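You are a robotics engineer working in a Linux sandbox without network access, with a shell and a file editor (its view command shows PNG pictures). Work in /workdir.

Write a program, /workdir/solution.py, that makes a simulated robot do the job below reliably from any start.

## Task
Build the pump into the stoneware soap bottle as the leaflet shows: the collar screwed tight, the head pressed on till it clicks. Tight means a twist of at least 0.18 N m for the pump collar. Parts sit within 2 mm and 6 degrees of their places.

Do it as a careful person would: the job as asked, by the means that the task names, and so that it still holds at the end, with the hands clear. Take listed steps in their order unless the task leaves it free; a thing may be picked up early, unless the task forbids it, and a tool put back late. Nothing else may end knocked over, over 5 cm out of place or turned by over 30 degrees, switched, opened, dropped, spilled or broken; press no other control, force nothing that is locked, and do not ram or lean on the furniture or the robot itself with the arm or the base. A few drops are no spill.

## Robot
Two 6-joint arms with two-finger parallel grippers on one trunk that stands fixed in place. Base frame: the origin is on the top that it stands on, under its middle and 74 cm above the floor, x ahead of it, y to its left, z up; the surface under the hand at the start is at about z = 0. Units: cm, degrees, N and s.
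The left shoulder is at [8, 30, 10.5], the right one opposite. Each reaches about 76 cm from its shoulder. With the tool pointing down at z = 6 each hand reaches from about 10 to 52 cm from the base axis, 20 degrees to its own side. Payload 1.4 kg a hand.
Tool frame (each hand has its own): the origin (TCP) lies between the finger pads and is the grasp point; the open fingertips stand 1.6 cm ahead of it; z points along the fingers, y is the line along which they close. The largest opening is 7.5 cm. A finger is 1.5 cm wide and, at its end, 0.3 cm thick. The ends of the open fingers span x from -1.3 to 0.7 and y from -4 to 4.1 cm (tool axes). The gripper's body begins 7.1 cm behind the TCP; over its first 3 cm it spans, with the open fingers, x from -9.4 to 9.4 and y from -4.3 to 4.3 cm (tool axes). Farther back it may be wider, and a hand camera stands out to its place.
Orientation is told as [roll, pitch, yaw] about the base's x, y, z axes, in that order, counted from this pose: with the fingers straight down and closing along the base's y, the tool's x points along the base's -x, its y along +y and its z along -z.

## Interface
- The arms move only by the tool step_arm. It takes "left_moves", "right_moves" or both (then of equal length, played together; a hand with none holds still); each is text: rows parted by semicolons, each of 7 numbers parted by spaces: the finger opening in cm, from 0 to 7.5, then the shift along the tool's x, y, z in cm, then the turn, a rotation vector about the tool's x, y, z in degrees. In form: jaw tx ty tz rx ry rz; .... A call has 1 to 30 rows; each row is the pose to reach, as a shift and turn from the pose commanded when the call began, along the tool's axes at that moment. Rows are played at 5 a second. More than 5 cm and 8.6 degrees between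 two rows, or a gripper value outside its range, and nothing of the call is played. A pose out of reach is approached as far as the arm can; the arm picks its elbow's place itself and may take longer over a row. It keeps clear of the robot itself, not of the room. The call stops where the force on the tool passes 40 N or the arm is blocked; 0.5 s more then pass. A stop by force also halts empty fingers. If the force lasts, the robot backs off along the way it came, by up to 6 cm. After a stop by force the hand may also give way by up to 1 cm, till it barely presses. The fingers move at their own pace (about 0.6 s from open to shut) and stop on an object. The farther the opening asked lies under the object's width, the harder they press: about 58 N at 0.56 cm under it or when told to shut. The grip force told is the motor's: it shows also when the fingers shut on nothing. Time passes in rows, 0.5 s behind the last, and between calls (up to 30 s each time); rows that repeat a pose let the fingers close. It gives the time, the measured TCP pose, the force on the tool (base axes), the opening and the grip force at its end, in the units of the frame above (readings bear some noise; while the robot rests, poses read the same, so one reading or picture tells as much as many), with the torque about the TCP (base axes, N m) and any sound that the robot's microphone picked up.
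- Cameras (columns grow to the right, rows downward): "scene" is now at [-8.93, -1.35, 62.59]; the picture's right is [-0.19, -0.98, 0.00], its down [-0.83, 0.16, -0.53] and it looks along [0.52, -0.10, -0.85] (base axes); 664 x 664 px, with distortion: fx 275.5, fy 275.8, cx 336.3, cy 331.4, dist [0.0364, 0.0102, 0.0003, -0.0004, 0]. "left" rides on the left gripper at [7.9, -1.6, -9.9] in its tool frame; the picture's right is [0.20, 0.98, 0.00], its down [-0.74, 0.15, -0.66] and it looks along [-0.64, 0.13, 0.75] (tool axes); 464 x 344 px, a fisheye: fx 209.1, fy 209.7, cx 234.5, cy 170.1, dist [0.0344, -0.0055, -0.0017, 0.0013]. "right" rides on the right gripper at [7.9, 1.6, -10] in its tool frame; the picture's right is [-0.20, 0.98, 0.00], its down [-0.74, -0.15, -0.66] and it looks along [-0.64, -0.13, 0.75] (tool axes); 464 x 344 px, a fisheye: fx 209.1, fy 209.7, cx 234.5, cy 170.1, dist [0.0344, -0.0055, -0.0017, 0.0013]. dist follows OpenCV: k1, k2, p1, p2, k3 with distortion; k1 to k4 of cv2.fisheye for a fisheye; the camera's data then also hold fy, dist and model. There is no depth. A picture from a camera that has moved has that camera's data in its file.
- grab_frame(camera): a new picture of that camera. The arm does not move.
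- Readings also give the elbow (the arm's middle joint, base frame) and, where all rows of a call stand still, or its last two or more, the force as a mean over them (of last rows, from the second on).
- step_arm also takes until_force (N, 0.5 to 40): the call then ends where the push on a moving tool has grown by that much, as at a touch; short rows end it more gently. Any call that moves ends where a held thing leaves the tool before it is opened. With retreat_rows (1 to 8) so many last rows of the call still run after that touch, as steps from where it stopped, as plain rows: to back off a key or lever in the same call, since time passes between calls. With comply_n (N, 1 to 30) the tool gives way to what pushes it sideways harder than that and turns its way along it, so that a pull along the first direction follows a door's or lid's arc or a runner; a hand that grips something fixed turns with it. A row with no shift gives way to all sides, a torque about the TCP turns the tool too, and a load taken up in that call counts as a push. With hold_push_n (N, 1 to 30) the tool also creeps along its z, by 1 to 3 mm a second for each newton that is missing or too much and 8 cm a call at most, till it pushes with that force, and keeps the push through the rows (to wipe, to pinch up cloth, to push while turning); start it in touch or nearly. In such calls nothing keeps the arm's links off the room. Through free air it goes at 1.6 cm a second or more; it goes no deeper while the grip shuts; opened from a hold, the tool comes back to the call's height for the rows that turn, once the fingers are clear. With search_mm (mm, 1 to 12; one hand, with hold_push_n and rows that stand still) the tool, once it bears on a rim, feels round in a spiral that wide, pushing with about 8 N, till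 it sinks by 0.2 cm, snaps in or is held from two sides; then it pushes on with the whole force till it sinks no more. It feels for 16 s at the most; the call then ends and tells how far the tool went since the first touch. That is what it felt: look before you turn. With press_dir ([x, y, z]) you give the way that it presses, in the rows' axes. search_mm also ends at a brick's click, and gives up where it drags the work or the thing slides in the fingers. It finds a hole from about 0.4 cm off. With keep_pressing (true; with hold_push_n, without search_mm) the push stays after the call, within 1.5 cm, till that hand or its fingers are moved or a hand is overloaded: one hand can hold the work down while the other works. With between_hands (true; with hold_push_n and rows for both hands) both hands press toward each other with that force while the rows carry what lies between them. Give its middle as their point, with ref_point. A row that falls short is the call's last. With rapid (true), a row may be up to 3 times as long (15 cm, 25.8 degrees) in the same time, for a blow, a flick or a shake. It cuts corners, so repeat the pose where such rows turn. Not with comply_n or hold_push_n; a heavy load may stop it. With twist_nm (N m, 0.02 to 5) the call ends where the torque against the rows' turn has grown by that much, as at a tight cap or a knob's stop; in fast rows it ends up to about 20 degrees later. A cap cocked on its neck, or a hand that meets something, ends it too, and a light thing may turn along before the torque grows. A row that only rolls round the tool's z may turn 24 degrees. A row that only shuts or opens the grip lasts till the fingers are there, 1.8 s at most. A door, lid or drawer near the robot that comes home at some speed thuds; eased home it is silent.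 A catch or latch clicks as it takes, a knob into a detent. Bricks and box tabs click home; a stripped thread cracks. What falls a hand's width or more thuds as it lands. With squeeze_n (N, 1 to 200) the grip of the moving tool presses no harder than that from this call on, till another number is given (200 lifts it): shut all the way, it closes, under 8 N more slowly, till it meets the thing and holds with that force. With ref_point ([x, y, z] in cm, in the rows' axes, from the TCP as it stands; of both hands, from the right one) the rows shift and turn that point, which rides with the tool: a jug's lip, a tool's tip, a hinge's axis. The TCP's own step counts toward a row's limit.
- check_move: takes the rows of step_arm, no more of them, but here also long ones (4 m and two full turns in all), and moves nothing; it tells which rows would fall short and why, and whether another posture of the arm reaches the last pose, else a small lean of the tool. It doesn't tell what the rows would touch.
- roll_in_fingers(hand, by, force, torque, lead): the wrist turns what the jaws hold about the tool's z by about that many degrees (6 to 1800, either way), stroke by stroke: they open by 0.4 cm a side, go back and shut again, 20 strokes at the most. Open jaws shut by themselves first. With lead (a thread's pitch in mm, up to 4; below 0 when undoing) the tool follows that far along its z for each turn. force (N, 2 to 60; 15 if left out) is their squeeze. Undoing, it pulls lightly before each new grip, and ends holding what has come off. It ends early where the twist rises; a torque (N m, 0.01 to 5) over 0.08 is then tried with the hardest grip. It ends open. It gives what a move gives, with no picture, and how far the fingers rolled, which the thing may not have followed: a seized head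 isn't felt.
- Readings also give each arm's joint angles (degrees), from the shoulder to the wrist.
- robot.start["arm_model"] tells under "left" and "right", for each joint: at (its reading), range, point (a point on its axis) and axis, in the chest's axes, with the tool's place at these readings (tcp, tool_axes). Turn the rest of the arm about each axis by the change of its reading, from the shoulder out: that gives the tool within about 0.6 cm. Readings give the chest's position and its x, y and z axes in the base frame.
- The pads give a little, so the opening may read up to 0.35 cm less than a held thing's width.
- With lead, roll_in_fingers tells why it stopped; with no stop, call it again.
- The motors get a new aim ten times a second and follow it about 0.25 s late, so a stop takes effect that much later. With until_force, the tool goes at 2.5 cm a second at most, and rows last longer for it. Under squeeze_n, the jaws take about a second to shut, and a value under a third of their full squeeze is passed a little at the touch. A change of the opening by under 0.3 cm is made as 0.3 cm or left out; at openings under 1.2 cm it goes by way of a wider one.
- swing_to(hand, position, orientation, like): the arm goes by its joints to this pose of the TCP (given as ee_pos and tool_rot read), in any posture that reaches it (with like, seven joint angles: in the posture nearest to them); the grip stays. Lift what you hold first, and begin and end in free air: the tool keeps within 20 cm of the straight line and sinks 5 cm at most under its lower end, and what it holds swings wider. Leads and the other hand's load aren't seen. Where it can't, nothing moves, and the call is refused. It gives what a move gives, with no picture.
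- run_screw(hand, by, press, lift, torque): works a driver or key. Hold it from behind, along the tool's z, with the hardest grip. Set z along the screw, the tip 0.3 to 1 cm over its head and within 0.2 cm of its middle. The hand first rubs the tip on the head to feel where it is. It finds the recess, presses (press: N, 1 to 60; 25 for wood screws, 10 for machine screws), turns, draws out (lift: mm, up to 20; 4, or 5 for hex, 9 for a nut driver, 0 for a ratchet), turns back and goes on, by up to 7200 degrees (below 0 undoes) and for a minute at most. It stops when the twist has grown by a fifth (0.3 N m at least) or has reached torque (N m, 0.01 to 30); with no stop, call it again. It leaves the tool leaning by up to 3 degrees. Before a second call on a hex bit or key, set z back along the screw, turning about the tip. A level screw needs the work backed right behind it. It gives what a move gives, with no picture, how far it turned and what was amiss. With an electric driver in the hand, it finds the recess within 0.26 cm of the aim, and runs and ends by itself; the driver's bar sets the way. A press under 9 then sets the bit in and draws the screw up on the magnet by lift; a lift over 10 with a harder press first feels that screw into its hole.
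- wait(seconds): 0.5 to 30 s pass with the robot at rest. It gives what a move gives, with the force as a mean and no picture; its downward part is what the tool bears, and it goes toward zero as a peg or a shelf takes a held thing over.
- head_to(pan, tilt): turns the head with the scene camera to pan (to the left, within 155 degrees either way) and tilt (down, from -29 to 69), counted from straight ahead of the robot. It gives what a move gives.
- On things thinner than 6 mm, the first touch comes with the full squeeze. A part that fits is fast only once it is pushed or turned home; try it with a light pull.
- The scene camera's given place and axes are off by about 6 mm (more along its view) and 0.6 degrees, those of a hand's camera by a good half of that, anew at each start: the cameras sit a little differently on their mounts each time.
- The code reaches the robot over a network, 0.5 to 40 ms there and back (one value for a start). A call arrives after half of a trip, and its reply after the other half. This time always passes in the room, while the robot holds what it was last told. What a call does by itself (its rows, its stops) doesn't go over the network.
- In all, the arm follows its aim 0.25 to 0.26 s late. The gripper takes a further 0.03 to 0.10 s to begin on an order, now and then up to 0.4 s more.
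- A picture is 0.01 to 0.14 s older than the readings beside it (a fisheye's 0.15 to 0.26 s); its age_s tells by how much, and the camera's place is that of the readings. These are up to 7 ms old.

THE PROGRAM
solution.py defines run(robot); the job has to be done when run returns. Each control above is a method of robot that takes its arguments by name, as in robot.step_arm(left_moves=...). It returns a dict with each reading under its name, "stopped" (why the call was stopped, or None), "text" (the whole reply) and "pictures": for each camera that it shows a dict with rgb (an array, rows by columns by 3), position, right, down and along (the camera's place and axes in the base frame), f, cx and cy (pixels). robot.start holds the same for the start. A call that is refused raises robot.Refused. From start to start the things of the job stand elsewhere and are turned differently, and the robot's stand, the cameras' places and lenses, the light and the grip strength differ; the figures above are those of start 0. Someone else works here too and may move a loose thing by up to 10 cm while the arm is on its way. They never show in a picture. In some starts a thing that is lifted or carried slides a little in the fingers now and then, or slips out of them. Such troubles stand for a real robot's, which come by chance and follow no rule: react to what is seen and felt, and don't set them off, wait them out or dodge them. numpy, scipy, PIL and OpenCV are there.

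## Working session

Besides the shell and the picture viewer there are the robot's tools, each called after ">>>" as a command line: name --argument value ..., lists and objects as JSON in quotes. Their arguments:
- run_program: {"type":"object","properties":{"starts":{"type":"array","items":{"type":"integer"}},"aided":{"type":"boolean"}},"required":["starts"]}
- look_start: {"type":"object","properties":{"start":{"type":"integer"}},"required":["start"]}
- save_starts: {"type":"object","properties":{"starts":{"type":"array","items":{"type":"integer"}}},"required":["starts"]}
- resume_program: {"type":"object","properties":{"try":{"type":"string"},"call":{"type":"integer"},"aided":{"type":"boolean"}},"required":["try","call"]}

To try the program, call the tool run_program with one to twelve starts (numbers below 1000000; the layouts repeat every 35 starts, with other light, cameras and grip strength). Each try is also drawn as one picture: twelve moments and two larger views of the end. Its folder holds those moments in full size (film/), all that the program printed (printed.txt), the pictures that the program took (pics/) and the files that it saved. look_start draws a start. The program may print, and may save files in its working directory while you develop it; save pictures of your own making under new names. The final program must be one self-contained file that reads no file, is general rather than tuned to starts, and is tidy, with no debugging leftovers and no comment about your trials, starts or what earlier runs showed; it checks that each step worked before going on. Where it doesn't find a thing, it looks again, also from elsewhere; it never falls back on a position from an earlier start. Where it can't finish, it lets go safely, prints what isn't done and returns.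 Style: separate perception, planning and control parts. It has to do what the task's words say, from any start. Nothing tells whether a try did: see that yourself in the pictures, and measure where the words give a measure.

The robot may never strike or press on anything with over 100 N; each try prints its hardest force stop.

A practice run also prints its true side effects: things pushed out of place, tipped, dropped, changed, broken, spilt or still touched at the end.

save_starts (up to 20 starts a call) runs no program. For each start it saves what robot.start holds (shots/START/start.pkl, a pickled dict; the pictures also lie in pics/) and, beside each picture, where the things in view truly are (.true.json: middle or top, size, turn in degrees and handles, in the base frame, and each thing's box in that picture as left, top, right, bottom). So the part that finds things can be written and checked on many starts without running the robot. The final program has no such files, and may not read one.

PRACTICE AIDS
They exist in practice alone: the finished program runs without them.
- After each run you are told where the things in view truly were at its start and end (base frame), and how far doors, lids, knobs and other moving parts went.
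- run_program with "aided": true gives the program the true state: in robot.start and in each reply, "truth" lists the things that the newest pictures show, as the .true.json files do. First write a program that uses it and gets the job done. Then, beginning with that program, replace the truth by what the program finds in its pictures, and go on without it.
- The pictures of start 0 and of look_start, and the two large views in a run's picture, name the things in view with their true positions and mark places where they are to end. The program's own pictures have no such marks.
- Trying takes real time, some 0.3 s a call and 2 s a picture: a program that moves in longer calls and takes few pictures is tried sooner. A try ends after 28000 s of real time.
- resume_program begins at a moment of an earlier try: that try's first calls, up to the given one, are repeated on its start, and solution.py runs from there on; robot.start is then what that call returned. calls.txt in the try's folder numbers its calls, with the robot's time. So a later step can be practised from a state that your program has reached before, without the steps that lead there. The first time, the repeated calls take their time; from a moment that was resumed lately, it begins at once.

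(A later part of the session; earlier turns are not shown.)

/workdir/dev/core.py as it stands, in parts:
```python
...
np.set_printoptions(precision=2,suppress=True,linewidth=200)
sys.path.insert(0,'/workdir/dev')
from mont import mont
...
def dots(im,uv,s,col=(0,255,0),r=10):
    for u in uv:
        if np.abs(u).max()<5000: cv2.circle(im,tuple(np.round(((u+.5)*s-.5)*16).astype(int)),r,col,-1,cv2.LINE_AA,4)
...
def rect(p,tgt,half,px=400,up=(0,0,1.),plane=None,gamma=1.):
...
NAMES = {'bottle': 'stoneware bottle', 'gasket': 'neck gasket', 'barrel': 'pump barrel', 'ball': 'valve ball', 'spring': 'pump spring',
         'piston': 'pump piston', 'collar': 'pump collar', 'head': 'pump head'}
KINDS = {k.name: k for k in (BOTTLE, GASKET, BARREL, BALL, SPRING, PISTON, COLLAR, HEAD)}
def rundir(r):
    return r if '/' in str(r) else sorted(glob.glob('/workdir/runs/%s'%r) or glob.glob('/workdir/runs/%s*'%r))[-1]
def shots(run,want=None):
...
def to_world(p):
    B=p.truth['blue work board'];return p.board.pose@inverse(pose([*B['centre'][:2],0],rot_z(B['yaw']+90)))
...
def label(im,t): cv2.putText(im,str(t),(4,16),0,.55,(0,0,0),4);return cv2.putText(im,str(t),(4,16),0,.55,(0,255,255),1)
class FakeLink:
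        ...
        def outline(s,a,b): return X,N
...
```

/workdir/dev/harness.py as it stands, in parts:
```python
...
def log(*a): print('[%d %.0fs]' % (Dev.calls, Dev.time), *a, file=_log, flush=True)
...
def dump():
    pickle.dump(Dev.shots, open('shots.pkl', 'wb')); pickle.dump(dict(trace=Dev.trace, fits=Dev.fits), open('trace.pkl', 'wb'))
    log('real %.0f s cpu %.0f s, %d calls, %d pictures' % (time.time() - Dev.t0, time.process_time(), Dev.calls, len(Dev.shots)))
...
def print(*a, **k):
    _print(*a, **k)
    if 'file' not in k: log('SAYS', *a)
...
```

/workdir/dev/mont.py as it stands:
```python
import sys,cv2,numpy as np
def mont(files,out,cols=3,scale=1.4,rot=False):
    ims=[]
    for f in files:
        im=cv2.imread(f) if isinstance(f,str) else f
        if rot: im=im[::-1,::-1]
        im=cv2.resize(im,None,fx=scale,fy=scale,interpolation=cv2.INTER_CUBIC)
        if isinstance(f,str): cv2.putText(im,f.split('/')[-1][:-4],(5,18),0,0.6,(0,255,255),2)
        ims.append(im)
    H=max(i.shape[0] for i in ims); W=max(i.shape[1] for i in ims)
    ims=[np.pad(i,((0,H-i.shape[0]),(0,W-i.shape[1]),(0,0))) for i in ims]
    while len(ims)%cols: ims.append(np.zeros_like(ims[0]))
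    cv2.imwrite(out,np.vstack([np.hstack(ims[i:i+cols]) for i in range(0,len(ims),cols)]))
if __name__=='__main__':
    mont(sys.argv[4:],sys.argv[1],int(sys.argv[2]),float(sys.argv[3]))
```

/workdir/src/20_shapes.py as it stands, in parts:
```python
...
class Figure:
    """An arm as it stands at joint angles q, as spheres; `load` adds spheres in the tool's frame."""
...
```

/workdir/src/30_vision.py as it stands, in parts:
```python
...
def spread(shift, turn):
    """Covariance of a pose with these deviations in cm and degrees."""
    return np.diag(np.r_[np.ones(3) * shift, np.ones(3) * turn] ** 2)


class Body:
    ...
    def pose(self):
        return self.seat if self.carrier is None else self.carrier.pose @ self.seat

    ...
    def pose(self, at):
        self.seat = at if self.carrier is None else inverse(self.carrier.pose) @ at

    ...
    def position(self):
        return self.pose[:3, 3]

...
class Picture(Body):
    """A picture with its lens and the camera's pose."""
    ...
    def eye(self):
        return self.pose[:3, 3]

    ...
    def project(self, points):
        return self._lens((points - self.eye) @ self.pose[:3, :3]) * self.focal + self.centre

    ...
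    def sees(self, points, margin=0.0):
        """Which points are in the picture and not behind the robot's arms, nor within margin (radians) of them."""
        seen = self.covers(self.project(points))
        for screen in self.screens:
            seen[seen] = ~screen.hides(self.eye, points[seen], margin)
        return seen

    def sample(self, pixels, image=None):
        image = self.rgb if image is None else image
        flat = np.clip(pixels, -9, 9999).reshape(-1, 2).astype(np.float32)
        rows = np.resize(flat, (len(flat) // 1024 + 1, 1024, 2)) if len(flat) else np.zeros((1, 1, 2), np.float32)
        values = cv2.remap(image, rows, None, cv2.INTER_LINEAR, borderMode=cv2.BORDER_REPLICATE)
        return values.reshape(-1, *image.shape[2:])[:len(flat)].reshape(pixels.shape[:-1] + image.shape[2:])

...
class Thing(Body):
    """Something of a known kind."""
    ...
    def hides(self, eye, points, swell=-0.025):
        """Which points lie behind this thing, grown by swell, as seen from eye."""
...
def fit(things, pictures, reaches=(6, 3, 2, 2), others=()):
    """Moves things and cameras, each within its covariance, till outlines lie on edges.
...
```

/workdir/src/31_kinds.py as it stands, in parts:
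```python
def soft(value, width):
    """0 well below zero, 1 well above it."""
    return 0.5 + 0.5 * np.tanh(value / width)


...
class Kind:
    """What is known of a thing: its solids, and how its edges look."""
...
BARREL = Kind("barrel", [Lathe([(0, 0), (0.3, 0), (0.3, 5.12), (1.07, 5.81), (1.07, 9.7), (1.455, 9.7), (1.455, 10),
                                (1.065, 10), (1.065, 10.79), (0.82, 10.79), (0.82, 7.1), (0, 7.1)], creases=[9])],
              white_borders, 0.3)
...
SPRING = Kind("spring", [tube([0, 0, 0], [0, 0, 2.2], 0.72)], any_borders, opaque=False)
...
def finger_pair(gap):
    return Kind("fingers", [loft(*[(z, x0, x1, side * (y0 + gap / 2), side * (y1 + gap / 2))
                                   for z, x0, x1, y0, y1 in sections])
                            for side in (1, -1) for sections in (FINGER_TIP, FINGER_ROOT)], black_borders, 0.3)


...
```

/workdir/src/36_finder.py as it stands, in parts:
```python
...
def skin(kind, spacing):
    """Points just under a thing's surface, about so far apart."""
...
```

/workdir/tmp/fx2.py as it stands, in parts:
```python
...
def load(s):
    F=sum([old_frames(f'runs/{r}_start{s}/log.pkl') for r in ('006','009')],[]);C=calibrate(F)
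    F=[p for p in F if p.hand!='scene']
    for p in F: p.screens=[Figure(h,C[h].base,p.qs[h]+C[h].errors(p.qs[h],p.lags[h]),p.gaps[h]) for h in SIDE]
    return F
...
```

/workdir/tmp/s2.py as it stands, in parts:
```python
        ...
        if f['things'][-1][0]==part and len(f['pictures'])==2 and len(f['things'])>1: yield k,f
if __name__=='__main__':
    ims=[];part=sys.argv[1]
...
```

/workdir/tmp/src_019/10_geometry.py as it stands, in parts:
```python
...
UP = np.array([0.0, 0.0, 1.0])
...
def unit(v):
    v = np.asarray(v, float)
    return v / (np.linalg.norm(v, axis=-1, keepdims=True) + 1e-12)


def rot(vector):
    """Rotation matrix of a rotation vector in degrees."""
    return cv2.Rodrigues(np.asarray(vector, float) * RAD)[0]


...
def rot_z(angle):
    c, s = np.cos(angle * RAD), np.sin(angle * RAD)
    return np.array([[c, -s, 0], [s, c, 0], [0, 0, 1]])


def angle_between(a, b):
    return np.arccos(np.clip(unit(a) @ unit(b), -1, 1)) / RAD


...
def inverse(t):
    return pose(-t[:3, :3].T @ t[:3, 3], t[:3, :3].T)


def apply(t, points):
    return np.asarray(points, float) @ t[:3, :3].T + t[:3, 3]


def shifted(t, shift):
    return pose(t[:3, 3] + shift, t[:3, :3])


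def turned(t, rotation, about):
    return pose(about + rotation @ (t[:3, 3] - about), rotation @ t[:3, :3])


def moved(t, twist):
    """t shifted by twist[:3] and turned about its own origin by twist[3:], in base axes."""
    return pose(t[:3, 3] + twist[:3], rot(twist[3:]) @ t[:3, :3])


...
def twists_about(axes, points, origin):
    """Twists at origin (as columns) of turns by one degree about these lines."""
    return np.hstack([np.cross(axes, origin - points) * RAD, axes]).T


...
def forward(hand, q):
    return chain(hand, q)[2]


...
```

View /workdir/tmp/o.png

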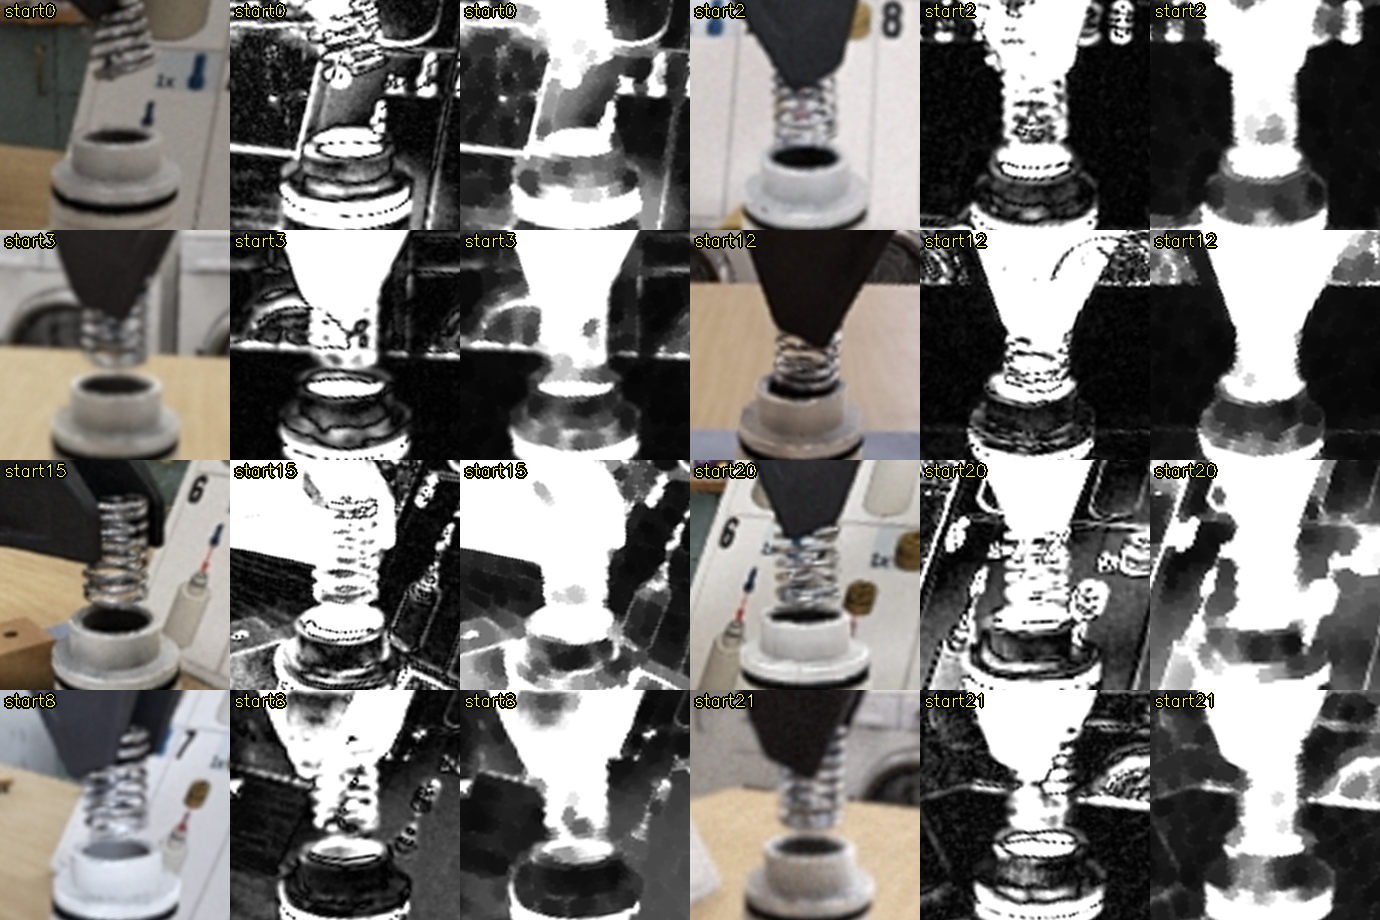

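```bash
cd /workdir && for r in 016_start20 016_start8 020_start20 020_start8 021_start2 021_start3 021_start12 021_start15 021_start21 021_start22 021_start33 021_start7 015_start12 015_start33 014_start31; do echo == $r; grep "measured.*bottle.*spring" runs/$r/log.txt | sed 's/.*| spring//; s/  */ /g; s/err//' | tr '\n' ';' | cut -c1-700; echo; done
```

```text
== 016_start20
 0.46/116 tilt 1.1  [-0.18 0.06 0.36]; 0.43/101 tilt 0.9  [-0.04 0.15 0.3 ]; 0.39/97 tilt 1.2  [-0.07 0.21 0.36]; 0.36/100 tilt 1.2  [-0.04 0.14 0.25]; 0.43/101 tilt 0.9  [-0.06 0.08 0.31]; 0.36/94 tilt 1.2  [-0.02 0.11 0.3 ]; 0.40/102 tilt 0.9  [-0.03 0.09 0.42]; 0.56/51 tilt 2.4  [-0.06 0.05 -0.1 ]; 0.55/51 tilt 2.4  [-0.06 0.05 -0.1 ];

== 016_start8
 0.46/115 tilt 2.4  [0.05 0.16 0.13]; 0.44/114 tilt 1.2  [0.01 0.1 0.09]; 0.44/105 tilt 0.2  [0.04 0.16 0.11]; 0.49/120 tilt 0.1  [ 0.03 0.06 -0. ]; 0.54/108 tilt 0.4  [0.05 0.1 0.02]; 0.52/102 tilt 0.3  [0.05 0.14 0.02]; 0.49/112 tilt 0.8  [-0.02 0.1 -0.07]; 0.54/112 tilt 3.4  [ 0.11 0.1 -0.15]; 0.46/117 tilt 2.3  [ 0.01 0.08 -0.24]; 0.54/113 tilt 0.5  [ 0.04 0.14 -0.05]; 0.49/104 tilt 0.7  [0. 0.11 0.02]; 0.49/110 tilt 0.6  [0.06 0.14 0.01]; 0.51/74 tilt 1.7  [-0.01 0.16 -0.06]; 0.49/72 tilt 1.7  [ 0.03 0.15 -0.03];

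== 020_start20
 0.41/99 t0.8  [-0.07 0.07 0.06]; 0.28/97 t0.3  [-0.12 0.15 0.17]; 0.42/90 t0.4  [-0.15 0.14 0.13]; 0.40/101 t0.2  [-0.11 0.15 0.06]; 0.39/92 t0.6  [-0.16 0.07 0.05]; 0.45/63 t2.0  [-0.16 0.16 0.05];

== 020_start8
 0.40/106 t1.2  [-0. 0.14 -0.04]; 0.46/102 t0.4  [-0.02 0.19 -0.05] T2; 0.48/103 t0.3  [0.02 0.1 0.03] T2; 0.49/66 t0.5  [ 0.01 0.13 -0.07];

== 021_start2
 0.57/100 t2.7  [-0.04 0.2 0.08] T2; 0.61/94 t0.1  [-0.08 0.25 0.06]; 0.62/94 t0.1  [-0.03 0.2 -0.01]; 0.66/93 t0.1  [-0.05 0.12 0.01]; 0.59/55 t1.8  [ 0. 0.09 -0.09];

== 021_start3
 0.50/109 t0.7  [-0.09 -0.09 -0.36]; 0.25/113 t0.4  [-0.12 -0.13 -0.38]; 0.47/105 t1.0  [-0.14 -0.09 0. ]; 0.48/105 t0.2  [-0.07 -0.03 -0.05] T2; 0.48/58 t2.1  [-0.07 -0.04 -0.06] T2;

== 021_start12
 0.51/103 t0.2  [0.16 0.04 0.28]; 0.50/87 t4.6  [ 0.08 -0.03 0.44]; 0.41/89 t0.8  [0.04 0.04 0.43] T4; 0.47/87 t0.2  [-0.05 -0.02 0.35] T5; 0.55/44 t1.6  [ 0.14 0.09 -0.29] T5;

== 021_start15
 0.52/144 t3.3  [-0.06 0.07 0.09]; 0.52/140 t0.5  [-0.07 0.1 -0.18] T3; 0.64/137 t1.4  [-0.07 0.09 0.23] T3; 0.59/122 t0.6  [0. 0.09 0.01] T2; 0.48/79 t1.4  [-0.03 0.03 0.01] T2;

== 021_start21
 0.42/105 t4.2  [ 0.37 0.12 -0.01]; 0.37/105 t2.3  [ 0.16 0.01 -0.13] T3; 0.44/105 t2.3  [ 0.14 -0. 0.02]; 0.35/105 t0.2  [ 0.13 -0.06 -0.1 ] T2; 0.49/101 t0.0  [ 0.02 -0.1 -0.19] T2; 0.41/102 t0.3  [ 0.06 0.01 -0.09]; 0.46/101 t0.4  [ 0.11 0. -0.11]; 0.46/63 t1.6  [ 0.07 0.07 -0.11];

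== 021_start22
 0.53/98 t0.3  [0.01 0.11 0.06]; 0.57/102 t0.8  [0.07 0. 0.08]; 0.49/94 t1.4  [-0.04 0.04 0.01]; 0.57/111 t1.0  [-0.01 0.02 0.02]; 0.56/109 t0.4  [-0.01 -0.06 0.05];

== 021_start33

== 021_start7
 0.43/113 t1.1  [-0.03 0.1 0.06]; 0.56/105 t0.4  [-0.07 0.1 0.05]; 0.58/101 t0.2  [-0.06 0.07 0.04]; 0.57/99 t0.6  [ 0.04 0.02 -0.04]; 0.57/99 t0.5  [ 0.04 -0. -0.03]; 0.50/73 t0.7  [-0.02 0.04 0.01];

== 015_start12

== 015_start33

== 014_start31
```

```bash
cd /workdir && cat > tmp/s3.py <<'E'
import sys; sys.path.insert(0,'/workdir/dev')
from core import *
# collect in-hand cases
part=sys.argv[1];out=[]
for run in sys.argv[2:]:
    F=pickle.load(open(rundir(run)+'/trace.pkl','rb'))['fits']
    ks=[k for k,f in enumerate(F) if f['things'][-1][0]==part and len(f['pictures'])==2 and len(f['things'])>1]
    want={j for k in ks for j,_ in F[k]['pictures']}
    P={p.index:p for p in shots(run,lambda i,s:i in want)}
    for k in ks:
        f=F[k];ps=[P[j] for j,_ in f['pictures']];own=ps[1]
        if own.s['arms'][own.camera]['held']!=part: continue
        T=own.truth[NAMES[part]];B=own.truth[NAMES['bottle']]
        if T['call']<own.s['call']-1: continue
        bottle=f['things'][0][1];W=to_world(own)
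        c=apply(bottle,[0,0,5.2])+W[:3,:3]@(np.array(T['centre'])-B['centre'])
        out.append(dict(run=run,k=k,things=f['things'],centre=c,tilt=T['tilt'],pics=[(p.raw,at,p.camera,p.s['arms']) for p,(_,at) in zip(ps,f['pictures'])],board=own.board.pose))
pickle.dump(out,open('tmp/held_%s.pkl'%part,'wb'));print(len(out))
E
python3 tmp/s3.py spring 016_start20 016_start8 020_start20 020_start8 021_start0 021_start2 021_start3 021_start12 021_start15 021_start21 021_start22 021_start7
cat > tmp/s4.py <<'E'
import sys; sys.path.insert(0,'/workdir/dev')
from core import *
def disc(n): return cv2.getStructuringElement(cv2.MORPH_ELLIPSE,(n,n))
C=pickle.load(open('tmp/held_spring.pkl','rb'))
def setup(c):
    ps=[]
    for raw,at,cam,arms in c['pics']:
        p=Picture(raw);p.pose=at;p.cov=spread(0.001,0.001);p.camera=cam;p.arms=arms;ps.append(p)
    own=ps[1];a=own.arms[own.camera];tool=own.pose@inverse(a['mount'])
    for p in ps: p.screens=[Figure(h,b['base'],b['angles'],b['gap']) for h,b in p.arms.items() if h!=own.camera]
    fingers=Thing(finger_pair(a['gap']),tool)
    return ps,fingers,[Thing(KINDS[n],t) for n,t,_ in c['things'][:-1]]
def trial(mode,seed=0,show=False):
    rnd=np.random.default_rng(seed);E=[];ims=[]
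    for c in C:
        if c['tilt']>3: continue
        ps,fingers,others=setup(c)
        if c['centre'][2]-others[0].position[2]<12.95: continue
        true=pose(c['centre']-UP*1.1);R=fingers.pose[:3,:3]
        prep(ps,mode)
        for rep in range(2):
            d=rnd.normal(size=3)*[.15,.03,.25];at=turned(shifted(true,R@d),rot(R[:,1]*rnd.normal()*4),c['centre']+UP*.6)
            t=Thing(mode.get('kind',SPRING),at)
            lever=np.hstack([np.eye(6,3),twists_about(np.eye(3),apply(t.pose,[UP*1.7]),t.position)])@np.kron(np.eye(2),R)
            t.cov=lever@spread([.25,.03,.25],[1.5,5,1])@lever.T
            fit([t],ps,(20,5,2,2),[fingers,*others])
            e=t.position-true[:3,3];E.append([np.hypot(*e[:2]),e[2],angle_between(t.axis,UP),t.support,c['centre'][2]-others[0].position[2]-1.1,c['k']])
            if show and (abs(e[2])>.35 or E[-1][0]>.25 or E[-1][2]>7) and len(ims)<24:
                for p in ps:
                    im,to=rect(p,c['centre']-UP*.5,2.2,210);X,N=t.outline(p,[fingers,*others])
                    if len(X):dots(im,to(X),1,(0,0,255),12)
                    ims.append(label(im,'%s#%d z%.2f'%(c['run'][9:],c['k'],e[2])))
    E=np.array(E)
    if ims: ims+=[ims[0]*0]*8;cv2.imwrite('tmp/o.png',np.vstack([np.hstack(ims[i:i+8]) for i in range(0,len(ims)-8,8)]))
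    print({k:v for k,v in mode.items() if k!='kind'},len(E),'lat med %.2f p90 %.2f | z mean %.2f sd %.2f >.35: %.2f | tilt med %.1f p90 %.1f | support %.2f'%(np.median(E[:,0]),np.percentile(E[:,0],90),E[:,1].mean(),E[:,1].std(),(abs(E[:,1])>.35).mean(),np.median(E[:,2]),np.percentile(E[:,2],90),E[:,3].mean()))
    return E
def prep(ps,mode):
    for p in ps:
        if mode.get('ridge'):
            g=np.log(p.rgb.mean(-1)+mode.get('floor',30))
            r=cv2.morphologyEx(g,cv2.MORPH_CLOSE,disc(mode['ridge']))-cv2.morphologyEx(g,cv2.MORPH_OPEN,disc(mode['ridge']))
            r=cv2.GaussianBlur(cv2.morphologyEx(r,cv2.MORPH_CLOSE,disc(mode.get('close',3))),(0,0),mode.get('blur',.8))
            p.rgb=np.repeat((255*r/(r+mode.get('half',.15)))[...,None],3,-1).astype(np.float32)
def grainy(inner,outer): return soft(inner[...,0]-outer[...,0]-15,12)
if __name__=='__main__':
    trial({})
    K=Kind('spring',SPRING.solids,grainy,0.5,False)
    for m in (dict(ridge=5),dict(ridge=7),dict(ridge=5,close=5),dict(ridge=7,close=5,blur=1.2),dict(ridge=5,close=5,half=.08)):
        trial(dict(m,kind=K))
E
python3 tmp/s4.py
```

```text
81
{} 104 lat med 0.12 p90 0.31 | z mean 0.07 sd 0.36 >.35: 0.38 | tilt med 2.8 p90 7.7 | support 0.42
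{'ridge': 5} 104 lat med 0.11 p90 0.32 | z mean 0.00 sd 0.26 >.35: 0.19 | tilt med 2.4 p90 5.3 | support 0.35
{'ridge': 7} 104 lat med 0.10 p90 0.26 | z mean -0.04 sd 0.30 >.35: 0.25 | tilt med 2.2 p90 5.3 | support 0.33
{'ridge': 5, 'close': 5} 104 lat med 0.10 p90 0.29 | z mean -0.02 sd 0.27 >.35: 0.20 | tilt med 1.9 p90 5.9 | support 0.36
{'ridge': 7, 'close': 5, 'blur': 1.2} 104 lat med 0.12 p90 0.33 | z mean -0.04 sd 0.27 >.35: 0.18 | tilt med 2.2 p90 5.5 | support 0.30
{'ridge': 5, 'close': 5, 'half': 0.08} 104 lat med 0.11 p90 0.28 | z mean -0.04 sd 0.25 >.35: 0.18 | tilt med 2.5 p90 5.7 | support 0.35
```

```bash
cd /workdir && cat > tmp/s5.py <<'E'
exec(open('tmp/s4.py').read().split("if __name__")[0])
ims=[];seen=set()
for c in C:
    if c['tilt']>3: continue
    ps,fingers,others=setup(c)
    h=c['centre'][2]-others[0].position[2]-1.1
    key=(c['run'],h>12.8)
    if h<11.9 or key in seen: continue
    seen.add(key)
    t=Thing(SPRING,pose(c['centre']-UP*1.1))
    for p in ps:
        im,to=rect(p,c['centre']-UP*.3,1.9,200);X,N=t.outline(p,[fingers,*others],4)
        if len(X):dots(im,to(X),1,(0,0,255),14)
        ims.append(label(im,'%s#%d'%(c['run'][9:],c['k'])))
ims+=[ims[0]*0]*8;cv2.imwrite('tmp/o.png',np.vstack([np.hstack(ims[i:i+8]) for i in range(0,len(ims)-8,8)]))
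E
python3 tmp/s5.py
```

```text
(no output)
```

View /workdir/tmp/o.png

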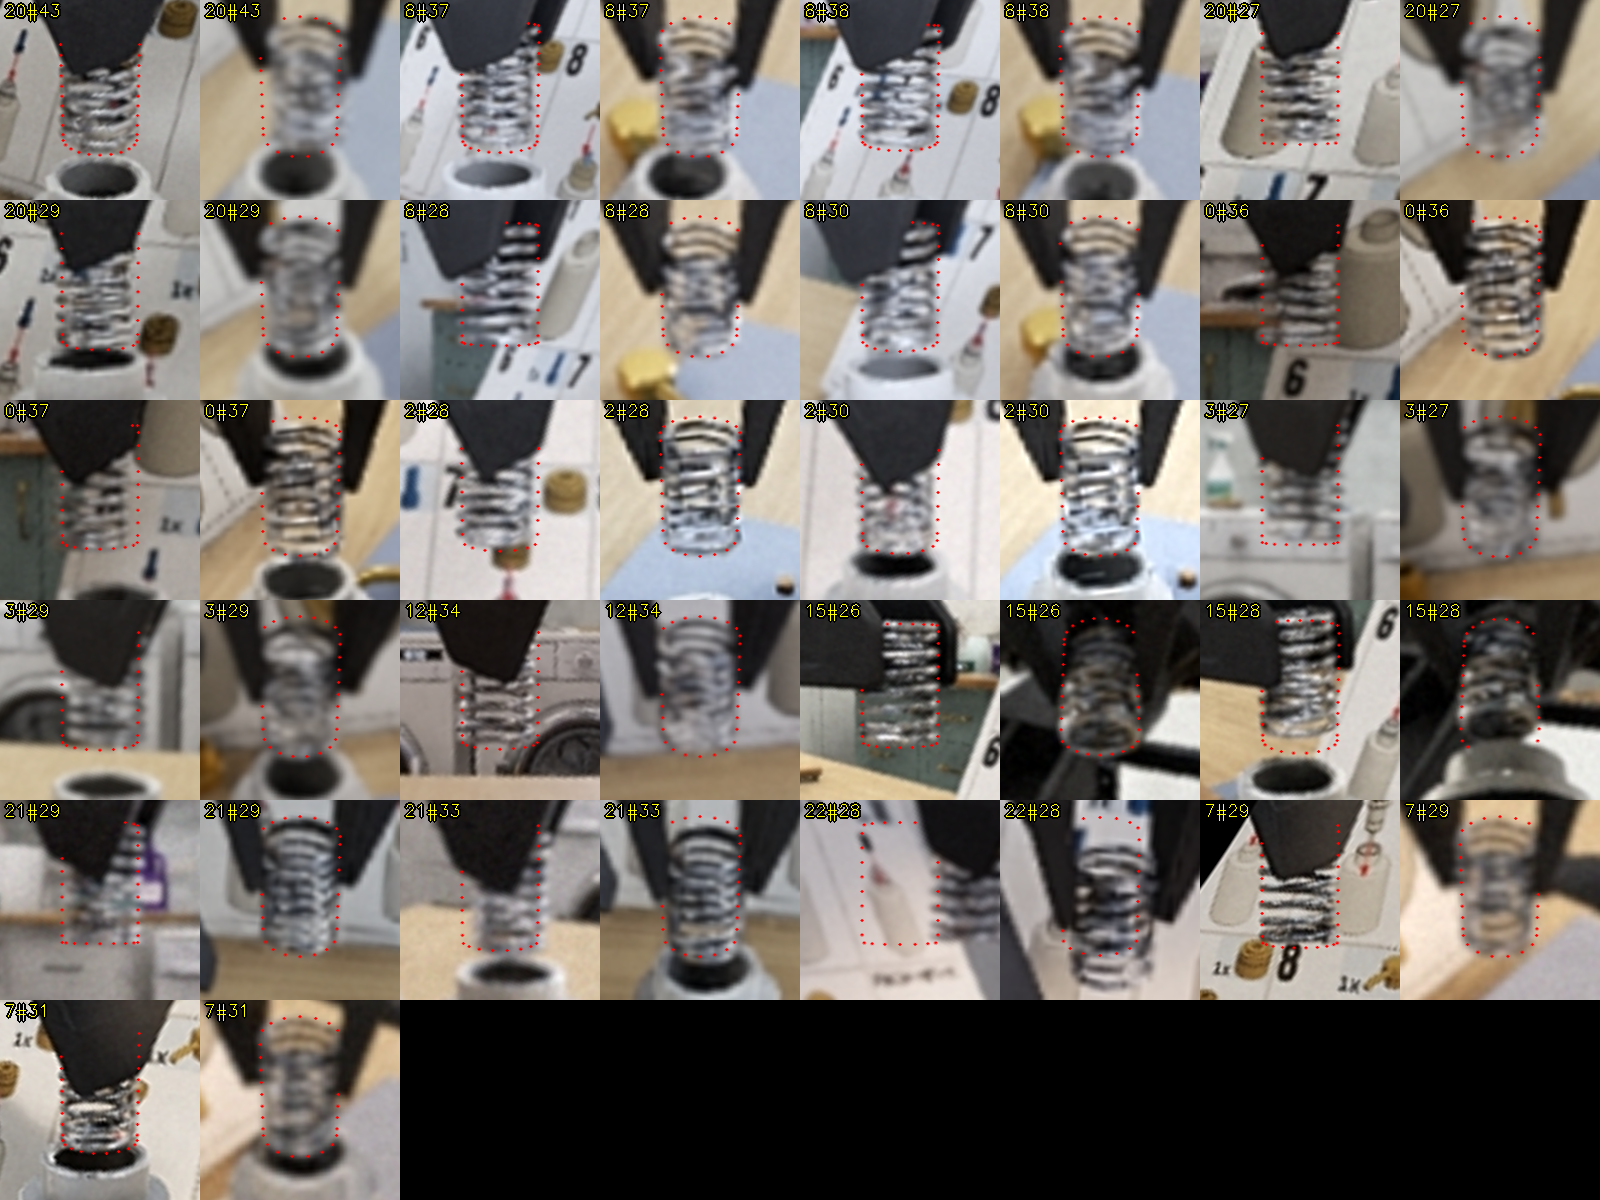

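```bash
cd /workdir && cat > tmp/s6.py <<'E'
import sys; sys.path.insert(0,'/workdir/dev')
from core import *
for run in sys.argv[1:]:
    S=pickle.load(open(rundir(run)+'/shots.pkl','rb'));last={}
    for i,s in enumerate(S):
        for h,a in s['arms'].items():
            n=a['held']
            if not n: last.pop(h,None);continue
            T=s['truth'].get(NAMES[n])
            if not T or T['call']<s['call']: continue
            B=s['truth']['blue work board'];W=s['board']@inverse(pose([*B['centre'][:2],0],rot_z(B['yaw']+90)))
            tool=a['base']@forward(h,a['angles']);c=apply(inverse(tool),apply(W,T['centre']))
            est=tool@a['grasp'];e=apply(a['grasp'],KINDS[n].middle)
            if h not in last or last[h][0]!=n: last[h]=(n,e,a['grasp'],[])
            if s['camera']==h:
                d=c-last[h][1];tt=T['tilt']-angle_between((tool@last[h][2])[:3,2],UP)
                if not last[h][3] or np.linalg.norm(d-last[h][3][-1][0])>.25 or abs(tt-last[h][3][-1][1])>5:
                    last[h][3].append((d,tt))
                    if np.linalg.norm(d)>.3 or abs(tt)>5: print(run,s['call'],n,h,'slid(tool)',d,'down in tool',-tool[2,:3].round(1),'tilt diff %.0f'%tt,'gap',a['gap'])
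E
python3 tmp/s6.py 016_start20 016_start8 020_start20 020_start8 021_start0 021_start2 021_start3 021_start12 021_start15 021_start21 021_start22 021_start7 021_start33 | sed 's/  */ /g' | cut -c1-150 | head -70
```

```text
016_start20 45 gasket left slid(tool) [17.06 -7.13 7.09] down in tool [ 0.3 -0. 1. ] tilt diff -1 gap 0.0
016_start20 50 gasket left slid(tool) [16.84 -7.1 7.31] down in tool [ 0.2 -0. 1. ] tilt diff -1 gap 0.0
016_start20 56 gasket left slid(tool) [16.72 -7.11 8.98] down in tool [ 0.2 -0. 1. ] tilt diff -5 gap 0.0
016_start20 63 gasket left slid(tool) [16.61 -7.15 10.17] down in tool [ 0.1 -0. 1. ] tilt diff -9 gap 0.0
016_start20 70 gasket left slid(tool) [18.36 -8.84 9.38] down in tool [ 0.1 -0.1 1. ] tilt diff -9 gap 0.0
016_start20 92 gasket left slid(tool) [ 20.47 -10.53 7.3 ] down in tool [ 0.1 -0.1 1. ] tilt diff -8 gap 0.0
016_start20 99 gasket left slid(tool) [ 19.6 -10.12 7.53] down in tool [ 0.1 -0.1 1. ] tilt diff -9 gap 0.0
016_start20 120 gasket left slid(tool) [19.75 -9.51 7.67] down in tool [ 0.1 -0.1 1. ] tilt diff -9 gap 0.0
016_start20 141 gasket left slid(tool) [19.34 -9.5 7.83] down in tool [ 0.1 -0.1 1. ] tilt diff -9 gap 0.0
016_start20 163 barrel left slid(tool) [ 0.75 -0.1 0.48] down in tool [1. 0. 0.1] tilt diff 3 gap 2.78
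016_start20 178 barrel left slid(tool) [ 0.68 -0.07 0.45] down in tool [1. 0. 0.2] tilt diff -3 gap 2.78
016_start20 229 ball left slid(tool) [-0.1 -0.1 0.05] down in tool [ 0.2 -0. 1. ] tilt diff 15 gap 1.1
016_start20 282 spring left slid(tool) [0.03 0.14 0.3 ] down in tool [ 0.4 -0. 0.9] tilt diff 0 gap 1.44
016_start8 86 barrel left slid(tool) [-0.03 0.04 0.34] down in tool [0.9 0. 0.5] tilt diff 1 gap 2.81
020_start20 66 gasket left slid(tool) [0.04 0.22 0.23] down in tool [0.3 0. 1. ] tilt diff 4 gap 2.83
020_start20 69 gasket left slid(tool) [0.13 0.24 0.16] down in tool [ 0.2 -0. 1. ] tilt diff -5 gap 2.83
020_start8 125 barrel left slid(tool) [-0.3 0.01 -0.08] down in tool [ 1. -0. 0.1] tilt diff 2 gap 2.89
020_start8 176 ball right slid(tool) [ 0.09 -0.04 0.01] down in tool [0.2 0. 1. ] tilt diff 10 gap 1.11
021_start0 89 gasket right slid(tool) [-0.74 0.21 -0.13] down in tool [0.8 0. 0.6] tilt diff 30 gap 2.84
021_start0 92 gasket right slid(tool) [-0.79 0.18 -0.1 ] down in tool [0.8 0. 0.5] tilt diff 20 gap 2.84
021_start0 196 barrel left slid(tool) [-0.2 -0.07 -0.32] down in tool [ 1. -0. -0.1] tilt diff 0 gap 2.81
021_start0 244 ball left slid(tool) [ 0.18 0.08 -0.09] down in tool [0.3 0. 0.9] tilt diff 19 gap 1.09
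021_start0 536 collar left slid(tool) [ 0.14 -0.06 0.3 ] down in tool [ 0.9 -0. 0.4] tilt diff -1 gap 3.74
021_start2 118 barrel left slid(tool) [-0.23 -0.33 -0.09] down in tool [ 1. -0.1 -0. ] tilt diff -2 gap 2.81
021_start2 683 head left slid(tool) [-0.14 0.04 0.24] down in tool [0.5 0. 0.9] tilt diff -6 gap 2.48
021_start3 148 ball right slid(tool) [ 0.06 -0.15 0.01] down in tool [ 0.3 -0. 1. ] tilt diff 12 gap 1.11
021_start3 323 collar right slid(tool) [0.32 0.27 0.39] down in tool [ 0.4 -0. 0.9] tilt diff 3 gap 3.73
021_start3 564 head left slid(tool) [ 0.16 -0.43 -0.12] down in tool [0.7 0. 0.7] tilt diff -0 gap 1.57
021_start12 60 gasket right slid(tool) [-0.26 0.16 -0.13] down in tool [0.3 0. 1. ] tilt diff 5 gap 2.94
021_start12 63 gasket right slid(tool) [-0.26 0.17 -0.1 ] down in tool [ 0.2 -0.1 1. ] tilt diff -3 gap 2.94
021_start15 98 barrel right slid(tool) [ 0.18 -0.27 -0.02] down in tool [-1. -0. 0.3] tilt diff 0 gap 2.81
021_start15 140 ball left slid(tool) [-0.22 0.02 0.25] down in tool [0.4 0. 0.9] tilt diff 1 gap 1.12
021_start15 290 collar left slid(tool) [ 0.05 -0.09 -0.57] down in tool [0.5 0. 0.9] tilt diff 19 gap 3.67
021_start15 297 collar left slid(tool) [ 0.18 -0.06 -0.57] down in tool [ 0.7 -0. 0.7] tilt diff -17 gap 3.67
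021_start21 146 ball right slid(tool) [-0.04 0.1 -0.01] down in tool [0.4 0. 0.9] tilt diff 7 gap 1.08
021_start21 560 head right slid(tool) [ 0.43 -0.25 0.06] down in tool [-0.9 0. 0.5] tilt diff 55 gap 2.52
021_start22 212 spring right slid(tool) [-0.08 0.26 0.3 ] down in tool [0.5 0. 0.9] tilt diff 0 gap 1.43
021_start33 61 gasket left slid(tool) [-0.41 0.13 0.37] down in tool [0.3 0. 1. ] tilt diff 3 gap 2.83
021_start33 67 gasket left slid(tool) [-0.33 -0.07 0.23] down in tool [0.3 0.1 1. ] tilt diff -2 gap 2.83
021_start33 96 barrel left slid(tool) [ 0.04 -0.01 0.34] down in tool [ 1. 0. -0.] tilt diff 2 gap 2.81
```

```bash
cd /workdir && sed -i "s/^C=pickle.load(open('tmp\/held_spring.pkl','rb'))/C=[c for c in pickle.load(open('tmp\/held_spring.pkl','rb')) if c['run']!='021_start22']/" tmp/s4.py && cat > tmp/s7.py <<'E'
exec(open('tmp/s4.py').read().split("if __name__")[0])
SK=skin(SPRING,0.08)
def region(t,ps,screens,m,rnd):
    cell=0.06;half=42;mid=apply(t.pose,SPRING.middle);W=[]
    for p in ps:
        d=unit(mid-p.eye);r=unit(np.cross(d,t.axis));u=np.cross(r,d);s=np.arange(-half,half+1)*cell
        P=mid+s[:,None,None]*u+s[:,None]*r
        g=np.log(p.sample(p.project(P)).mean(-1)+m.get('floor',20)).astype(np.float32)
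        ok=p.sees(P.reshape(-1,3))
        for i,o in enumerate(screens):
            far=P.reshape(-1,3)+(unit(P.reshape(-1,3)-p.eye)*3 if i or m.get('behind',1) else 0)
            ok&=~o.hides(p.eye,far,m.get('swell',.12))
        ok=ok.reshape(g.shape).astype(np.float32)
        sx=m.get('sx',1.5)
        band=cv2.GaussianBlur(g,(0,0),sx,sigmaY=m.get('a',.6))-cv2.GaussianBlur(g,(0,0),sx,sigmaY=m.get('b',1.6))
        e=cv2.GaussianBlur(np.abs(band),(0,0),m.get('s',1.0))
        core=(np.abs(s)[:,None]<.8)&(np.abs(s)<.5)&(ok>0)
        lev=np.median(e[core]) if core.sum()>20 else 1
        ev=np.clip(np.log(e/lev+1e-3)+m.get('tau',.8),-.7,.7)*ok
        W.append((p.eye,np.column_stack([u,r,d]),np.linalg.norm(mid-p.eye),ev.ravel()))
    L=np.linalg.cholesky(t.cov+1e-9*np.eye(6));best=np.zeros(6);N=2*half+1
    pts=SK@t.pose[:3,:3].T
    for sc in (1.3,.6,.3,.15):
        Z=best+sc*rnd.normal(size=(120,6));Z[0]=best;T=Z@L.T
        X=pts@_Rot.from_rotvec(T[:,3:],degrees=True).as_matrix().transpose(0,2,1)+(t.position+T[:,:3])[:,None]
        S=-(Z**2).sum(1)/2
        for eye,A,dist,ev in W:
            l=(X-eye)@A;c=np.clip(l[...,:2]*dist/cell/l[...,2:]+half+.5,0,N-1).astype(int)@[N,1]
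            cov=np.zeros((len(Z),N*N),np.float32);cov[np.arange(len(Z))[:,None],c]=1
            S+=cov@ev*m.get('w',.15)
        best=Z[S.argmax()]
    t.pose=moved(t.pose,L@best);t.support=0
    return W
from scipy.spatial.transform import Rotation as _Rot
def trial2(m,show=False):
    rnd=np.random.default_rng(0);E=[];ims=[]
    for c in C:
        if c['tilt']>3: continue
        ps,fingers,others=setup(c)
        if c['centre'][2]-others[0].position[2]<12.95: continue
        true=pose(c['centre']-UP*1.1);R=fingers.pose[:3,:3]
        d=rnd.normal(size=3)*[.15,.03,.25];at=turned(shifted(true,R@d),rot(R[:,1]*rnd.normal()*4),c['centre']+UP*.6)
        t=Thing(SPRING,at)
        lever=np.hstack([np.eye(6,3),twists_about(np.eye(3),apply(t.pose,[UP*1.7]),t.position)])@np.kron(np.eye(2),R)
        t.cov=lever@spread([.25,.03,.25],[1.5,5,1])@lever.T
        W=region(t,ps,[fingers,*[o for o in others if o.kind is BARREL]],m,rnd)
        e=t.position-true[:3,3];E.append([np.hypot(*e[:2]),e[2],angle_between(t.axis,UP)])
        if show and len(ims)<48:
            for w in W: ims.append(label(cv2.resize(np.repeat((w[3].reshape(85,85)[::-1,:,None]*180+128).astype(np.uint8),3,-1),(170,170)),'%.2f %.2f %.0f'%tuple(E[-1])))
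    E=np.array(E)
    if ims: cv2.imwrite('tmp/o.png',np.vstack([np.hstack(ims[i:i+8]) for i in range(0,len(ims),8)]))
    print(m,len(E),'lat med %.2f p90 %.2f | z mean %.2f sd %.2f >.35: %.2f | tilt med %.1f p90 %.1f'%(np.median(E[:,0]),np.percentile(E[:,0],90),E[:,1].mean(),E[:,1].std(),(abs(E[:,1])>.35).mean(),np.median(E[:,2]),np.percentile(E[:,2],90)))
if __name__=='__main__':
    trial({});trial(dict(ridge=5,close=5,kind=Kind('spring',SPRING.solids,grainy,0.5,False)))
    trial2({},True)
    for m in (dict(tau=1.1),dict(tau=.5),dict(w=.05),dict(behind=0),dict(b=2.5),dict(sx=.7)): trial2(m)
E
python3 tmp/s7.py
```

```text
{} 94 lat med 0.10 p90 0.22 | z mean 0.07 sd 0.34 >.35: 0.33 | tilt med 2.7 p90 7.5 | support 0.44
{'ridge': 5, 'close': 5} 94 lat med 0.09 p90 0.22 | z mean -0.01 sd 0.23 >.35: 0.16 | tilt med 1.8 p90 5.3 | support 0.38
{} 47 lat med 0.12 p90 0.23 | z mean 0.16 sd 0.16 >.35: 0.04 | tilt med 2.9 p90 7.8
{'tau': 1.1} 47 lat med 0.11 p90 0.20 | z mean 0.09 sd 0.16 >.35: 0.02 | tilt med 3.2 p90 5.9
{'tau': 0.5} 47 lat med 0.13 p90 0.30 | z mean 0.20 sd 0.16 >.35: 0.15 | tilt med 2.8 p90 7.6
{'w': 0.05} 47 lat med 0.10 p90 0.27 | z mean 0.14 sd 0.13 >.35: 0.04 | tilt med 3.1 p90 5.9
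{'behind': 0} 47 lat med 0.11 p90 0.21 | z mean 0.18 sd 0.13 >.35: 0.04 | tilt med 3.6 p90 7.5
{'b': 2.5} 47 lat med 0.14 p90 0.25 | z mean 0.14 sd 0.21 >.35: 0.11 | tilt med 3.6 p90 7.5
{'sx': 0.7} 47 lat med 0.11 p90 0.20 | z mean 0.15 sd 0.15 >.35: 0.06 | tilt med 3.3 p90 6.6
```

View /workdir/tmp/o.png

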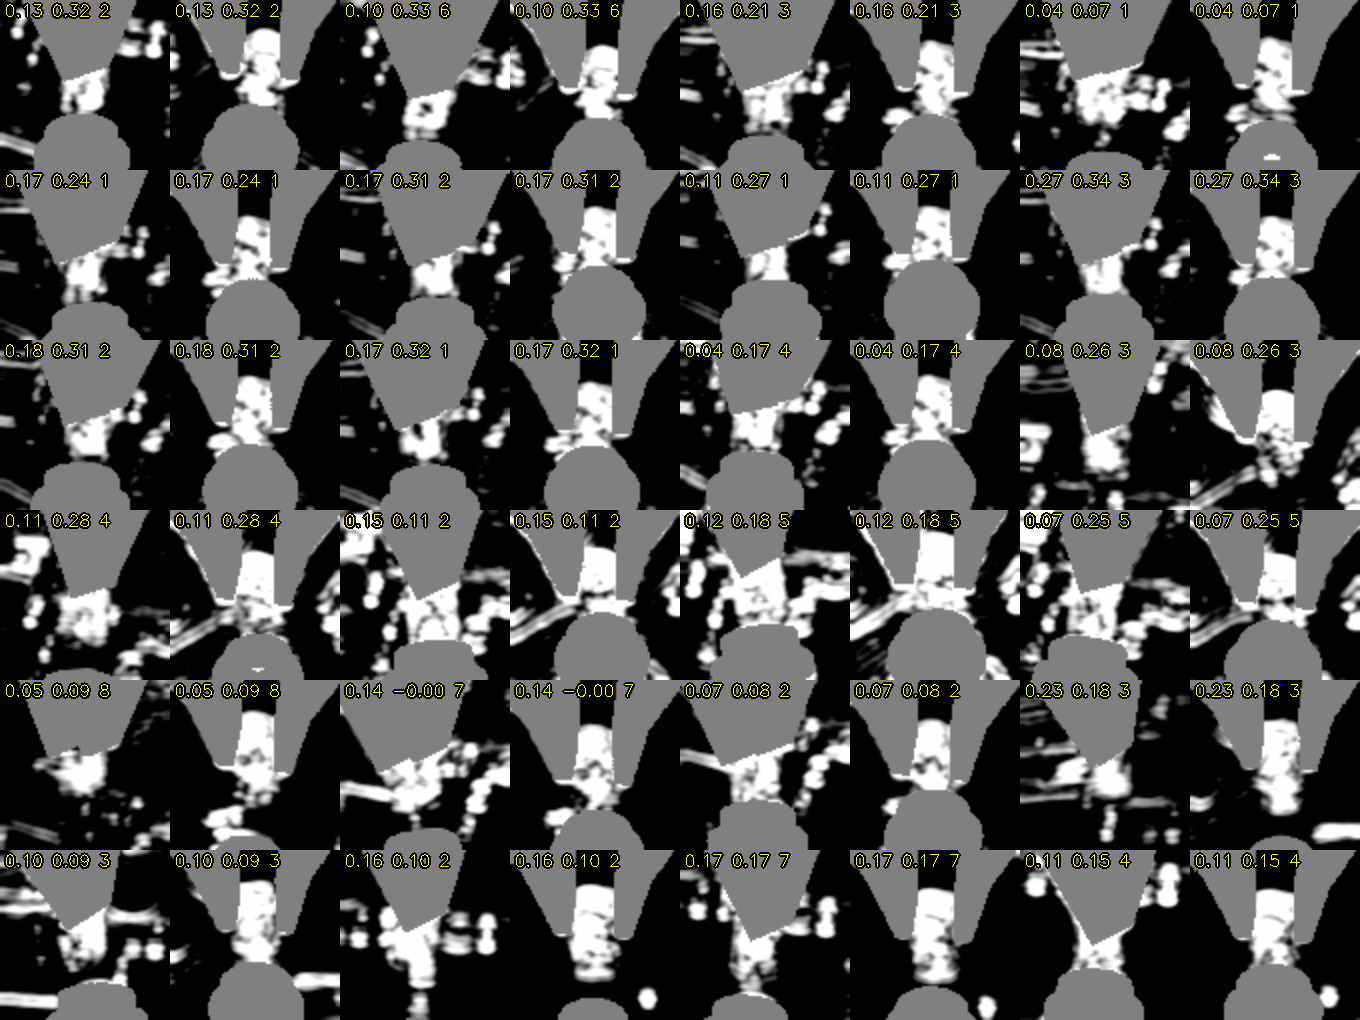

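```bash
cd /workdir && cat > tmp/s8.py <<'E'
exec(open('tmp/s4.py').read().split("if __name__")[0])
def coil_shift(spring, pictures, screens, m):
    heights, shifts = np.arange(-1.6, 3.8, 0.06), np.arange(-0.9, 0.91, 0.03)
    scores = -m.get('pw',4) * shifts ** 2
    for picture in pictures:
        ray = unit(spring.position - picture.eye)
        across = np.cross(ray, spring.axis)
        up, sine = unit(np.cross(across, ray)), np.linalg.norm(across)
        middle = apply(spring.pose, SPRING.middle)
        ups = np.arange(-40, 41) * 0.06
        points = middle + ups[:, None, None] * up + np.arange(-m.get('n',6), m.get('n',6)+1)[:, None] * 0.06 * unit(across)
        shade = np.log(picture.sample(picture.project(points)).mean(-1) + 20)
        stripes = np.abs(cv2.GaussianBlur(shade, (0, 0), m.get('sx',1.2), sigmaY=m.get('a',.6)) - cv2.GaussianBlur(shade, (0, 0), m.get('sx',1.2), sigmaY=m.get('b',1.5)))
        stripes = cv2.GaussianBlur(stripes, (0, 0), m.get('s',1))
        seen = picture.sees(points.reshape(-1, 3))
        for screen in screens:
            seen &= ~screen.hides(picture.eye, points.reshape(-1, 3) + m.get('far',3) * ray, m.get('swell',.15))
        seen = seen.reshape(shade.shape)
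        core=seen & (np.abs(ups) < 0.9)[:, None]
        if core.sum()<20: continue
        evidence = (np.clip(np.log(stripes / np.median(stripes[core]) + 1e-3) + m.get('tau',1.0), -0.7, 0.7) * seen).mean(1)
        half = 1.1 * sine + m.get('r',.68) * abs(ray @ spring.axis) + m.get('grow',0)
        scores += soft(half - np.abs(ups - shifts[:, None] * sine), 0.06) @ evidence
    return shifts[scores.argmax()]
def trial3(m):
    rnd=np.random.default_rng(0);E=[]
    for c,(ps,fingers,others) in zip(C,SET):
        if c['tilt']>6 or c['centre'][2]-others[0].position[2]<m.get('low',12.95): continue
        true=pose(c['centre']-UP*1.1);R=fingers.pose[:3,:3]
        for k in range(2):
            d=R@(rnd.normal(size=3)*[.08,.03,0])*[1,1,0]+UP*rnd.normal()*.3;t=Thing(SPRING,shifted(true,d))
            E.append(d[2]+coil_shift(t,ps,[fingers,*[o for o in others if o.kind is BARREL]],m))
    E=np.array(E);print(m,len(E),'z mean %.2f sd %.2f max %.2f'%(E.mean(),E.std(),abs(E).max()))
SET=[setup(c) for c in C]
for m in ({},dict(tau=1.3),dict(tau=.8),dict(pw=8),dict(pw=2),dict(far=0),dict(far=1),dict(b=1.1),dict(b=2),dict(s=2),dict(grow=.1),dict(grow=-.1),dict(n=4),dict(n=8),dict(low=0)): trial3(m)
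E
python3 tmp/s8.py
```

```text
{} 104 z mean 0.08 sd 0.14 max 0.46
{'tau': 1.3} 104 z mean 0.05 sd 0.17 max 0.64
{'tau': 0.8} 104 z mean 0.11 sd 0.13 max 0.52
{'pw': 8} 104 z mean 0.07 sd 0.14 max 0.45
{'pw': 2} 104 z mean 0.09 sd 0.17 max 0.73
{'far': 0} 104 z mean -0.18 sd 0.29 max 1.25
{'far': 1} 104 z mean -0.18 sd 0.27 max 1.10
{'b': 1.1} 104 z mean 0.07 sd 0.14 max 0.49
{'b': 2} 104 z mean 0.09 sd 0.16 max 0.52
{'s': 2} 104 z mean 0.08 sd 0.16 max 0.64
{'grow': 0.1} 104 z mean 0.05 sd 0.14 max 0.56
{'grow': -0.1} 104 z mean 0.10 sd 0.18 max 0.58
{'n': 4} 104 z mean 0.09 sd 0.15 max 0.64
{'n': 8} 104 z mean 0.07 sd 0.14 max 0.37
{'low': 0} 142 z mean 0.13 sd 0.16 max 1.03
```

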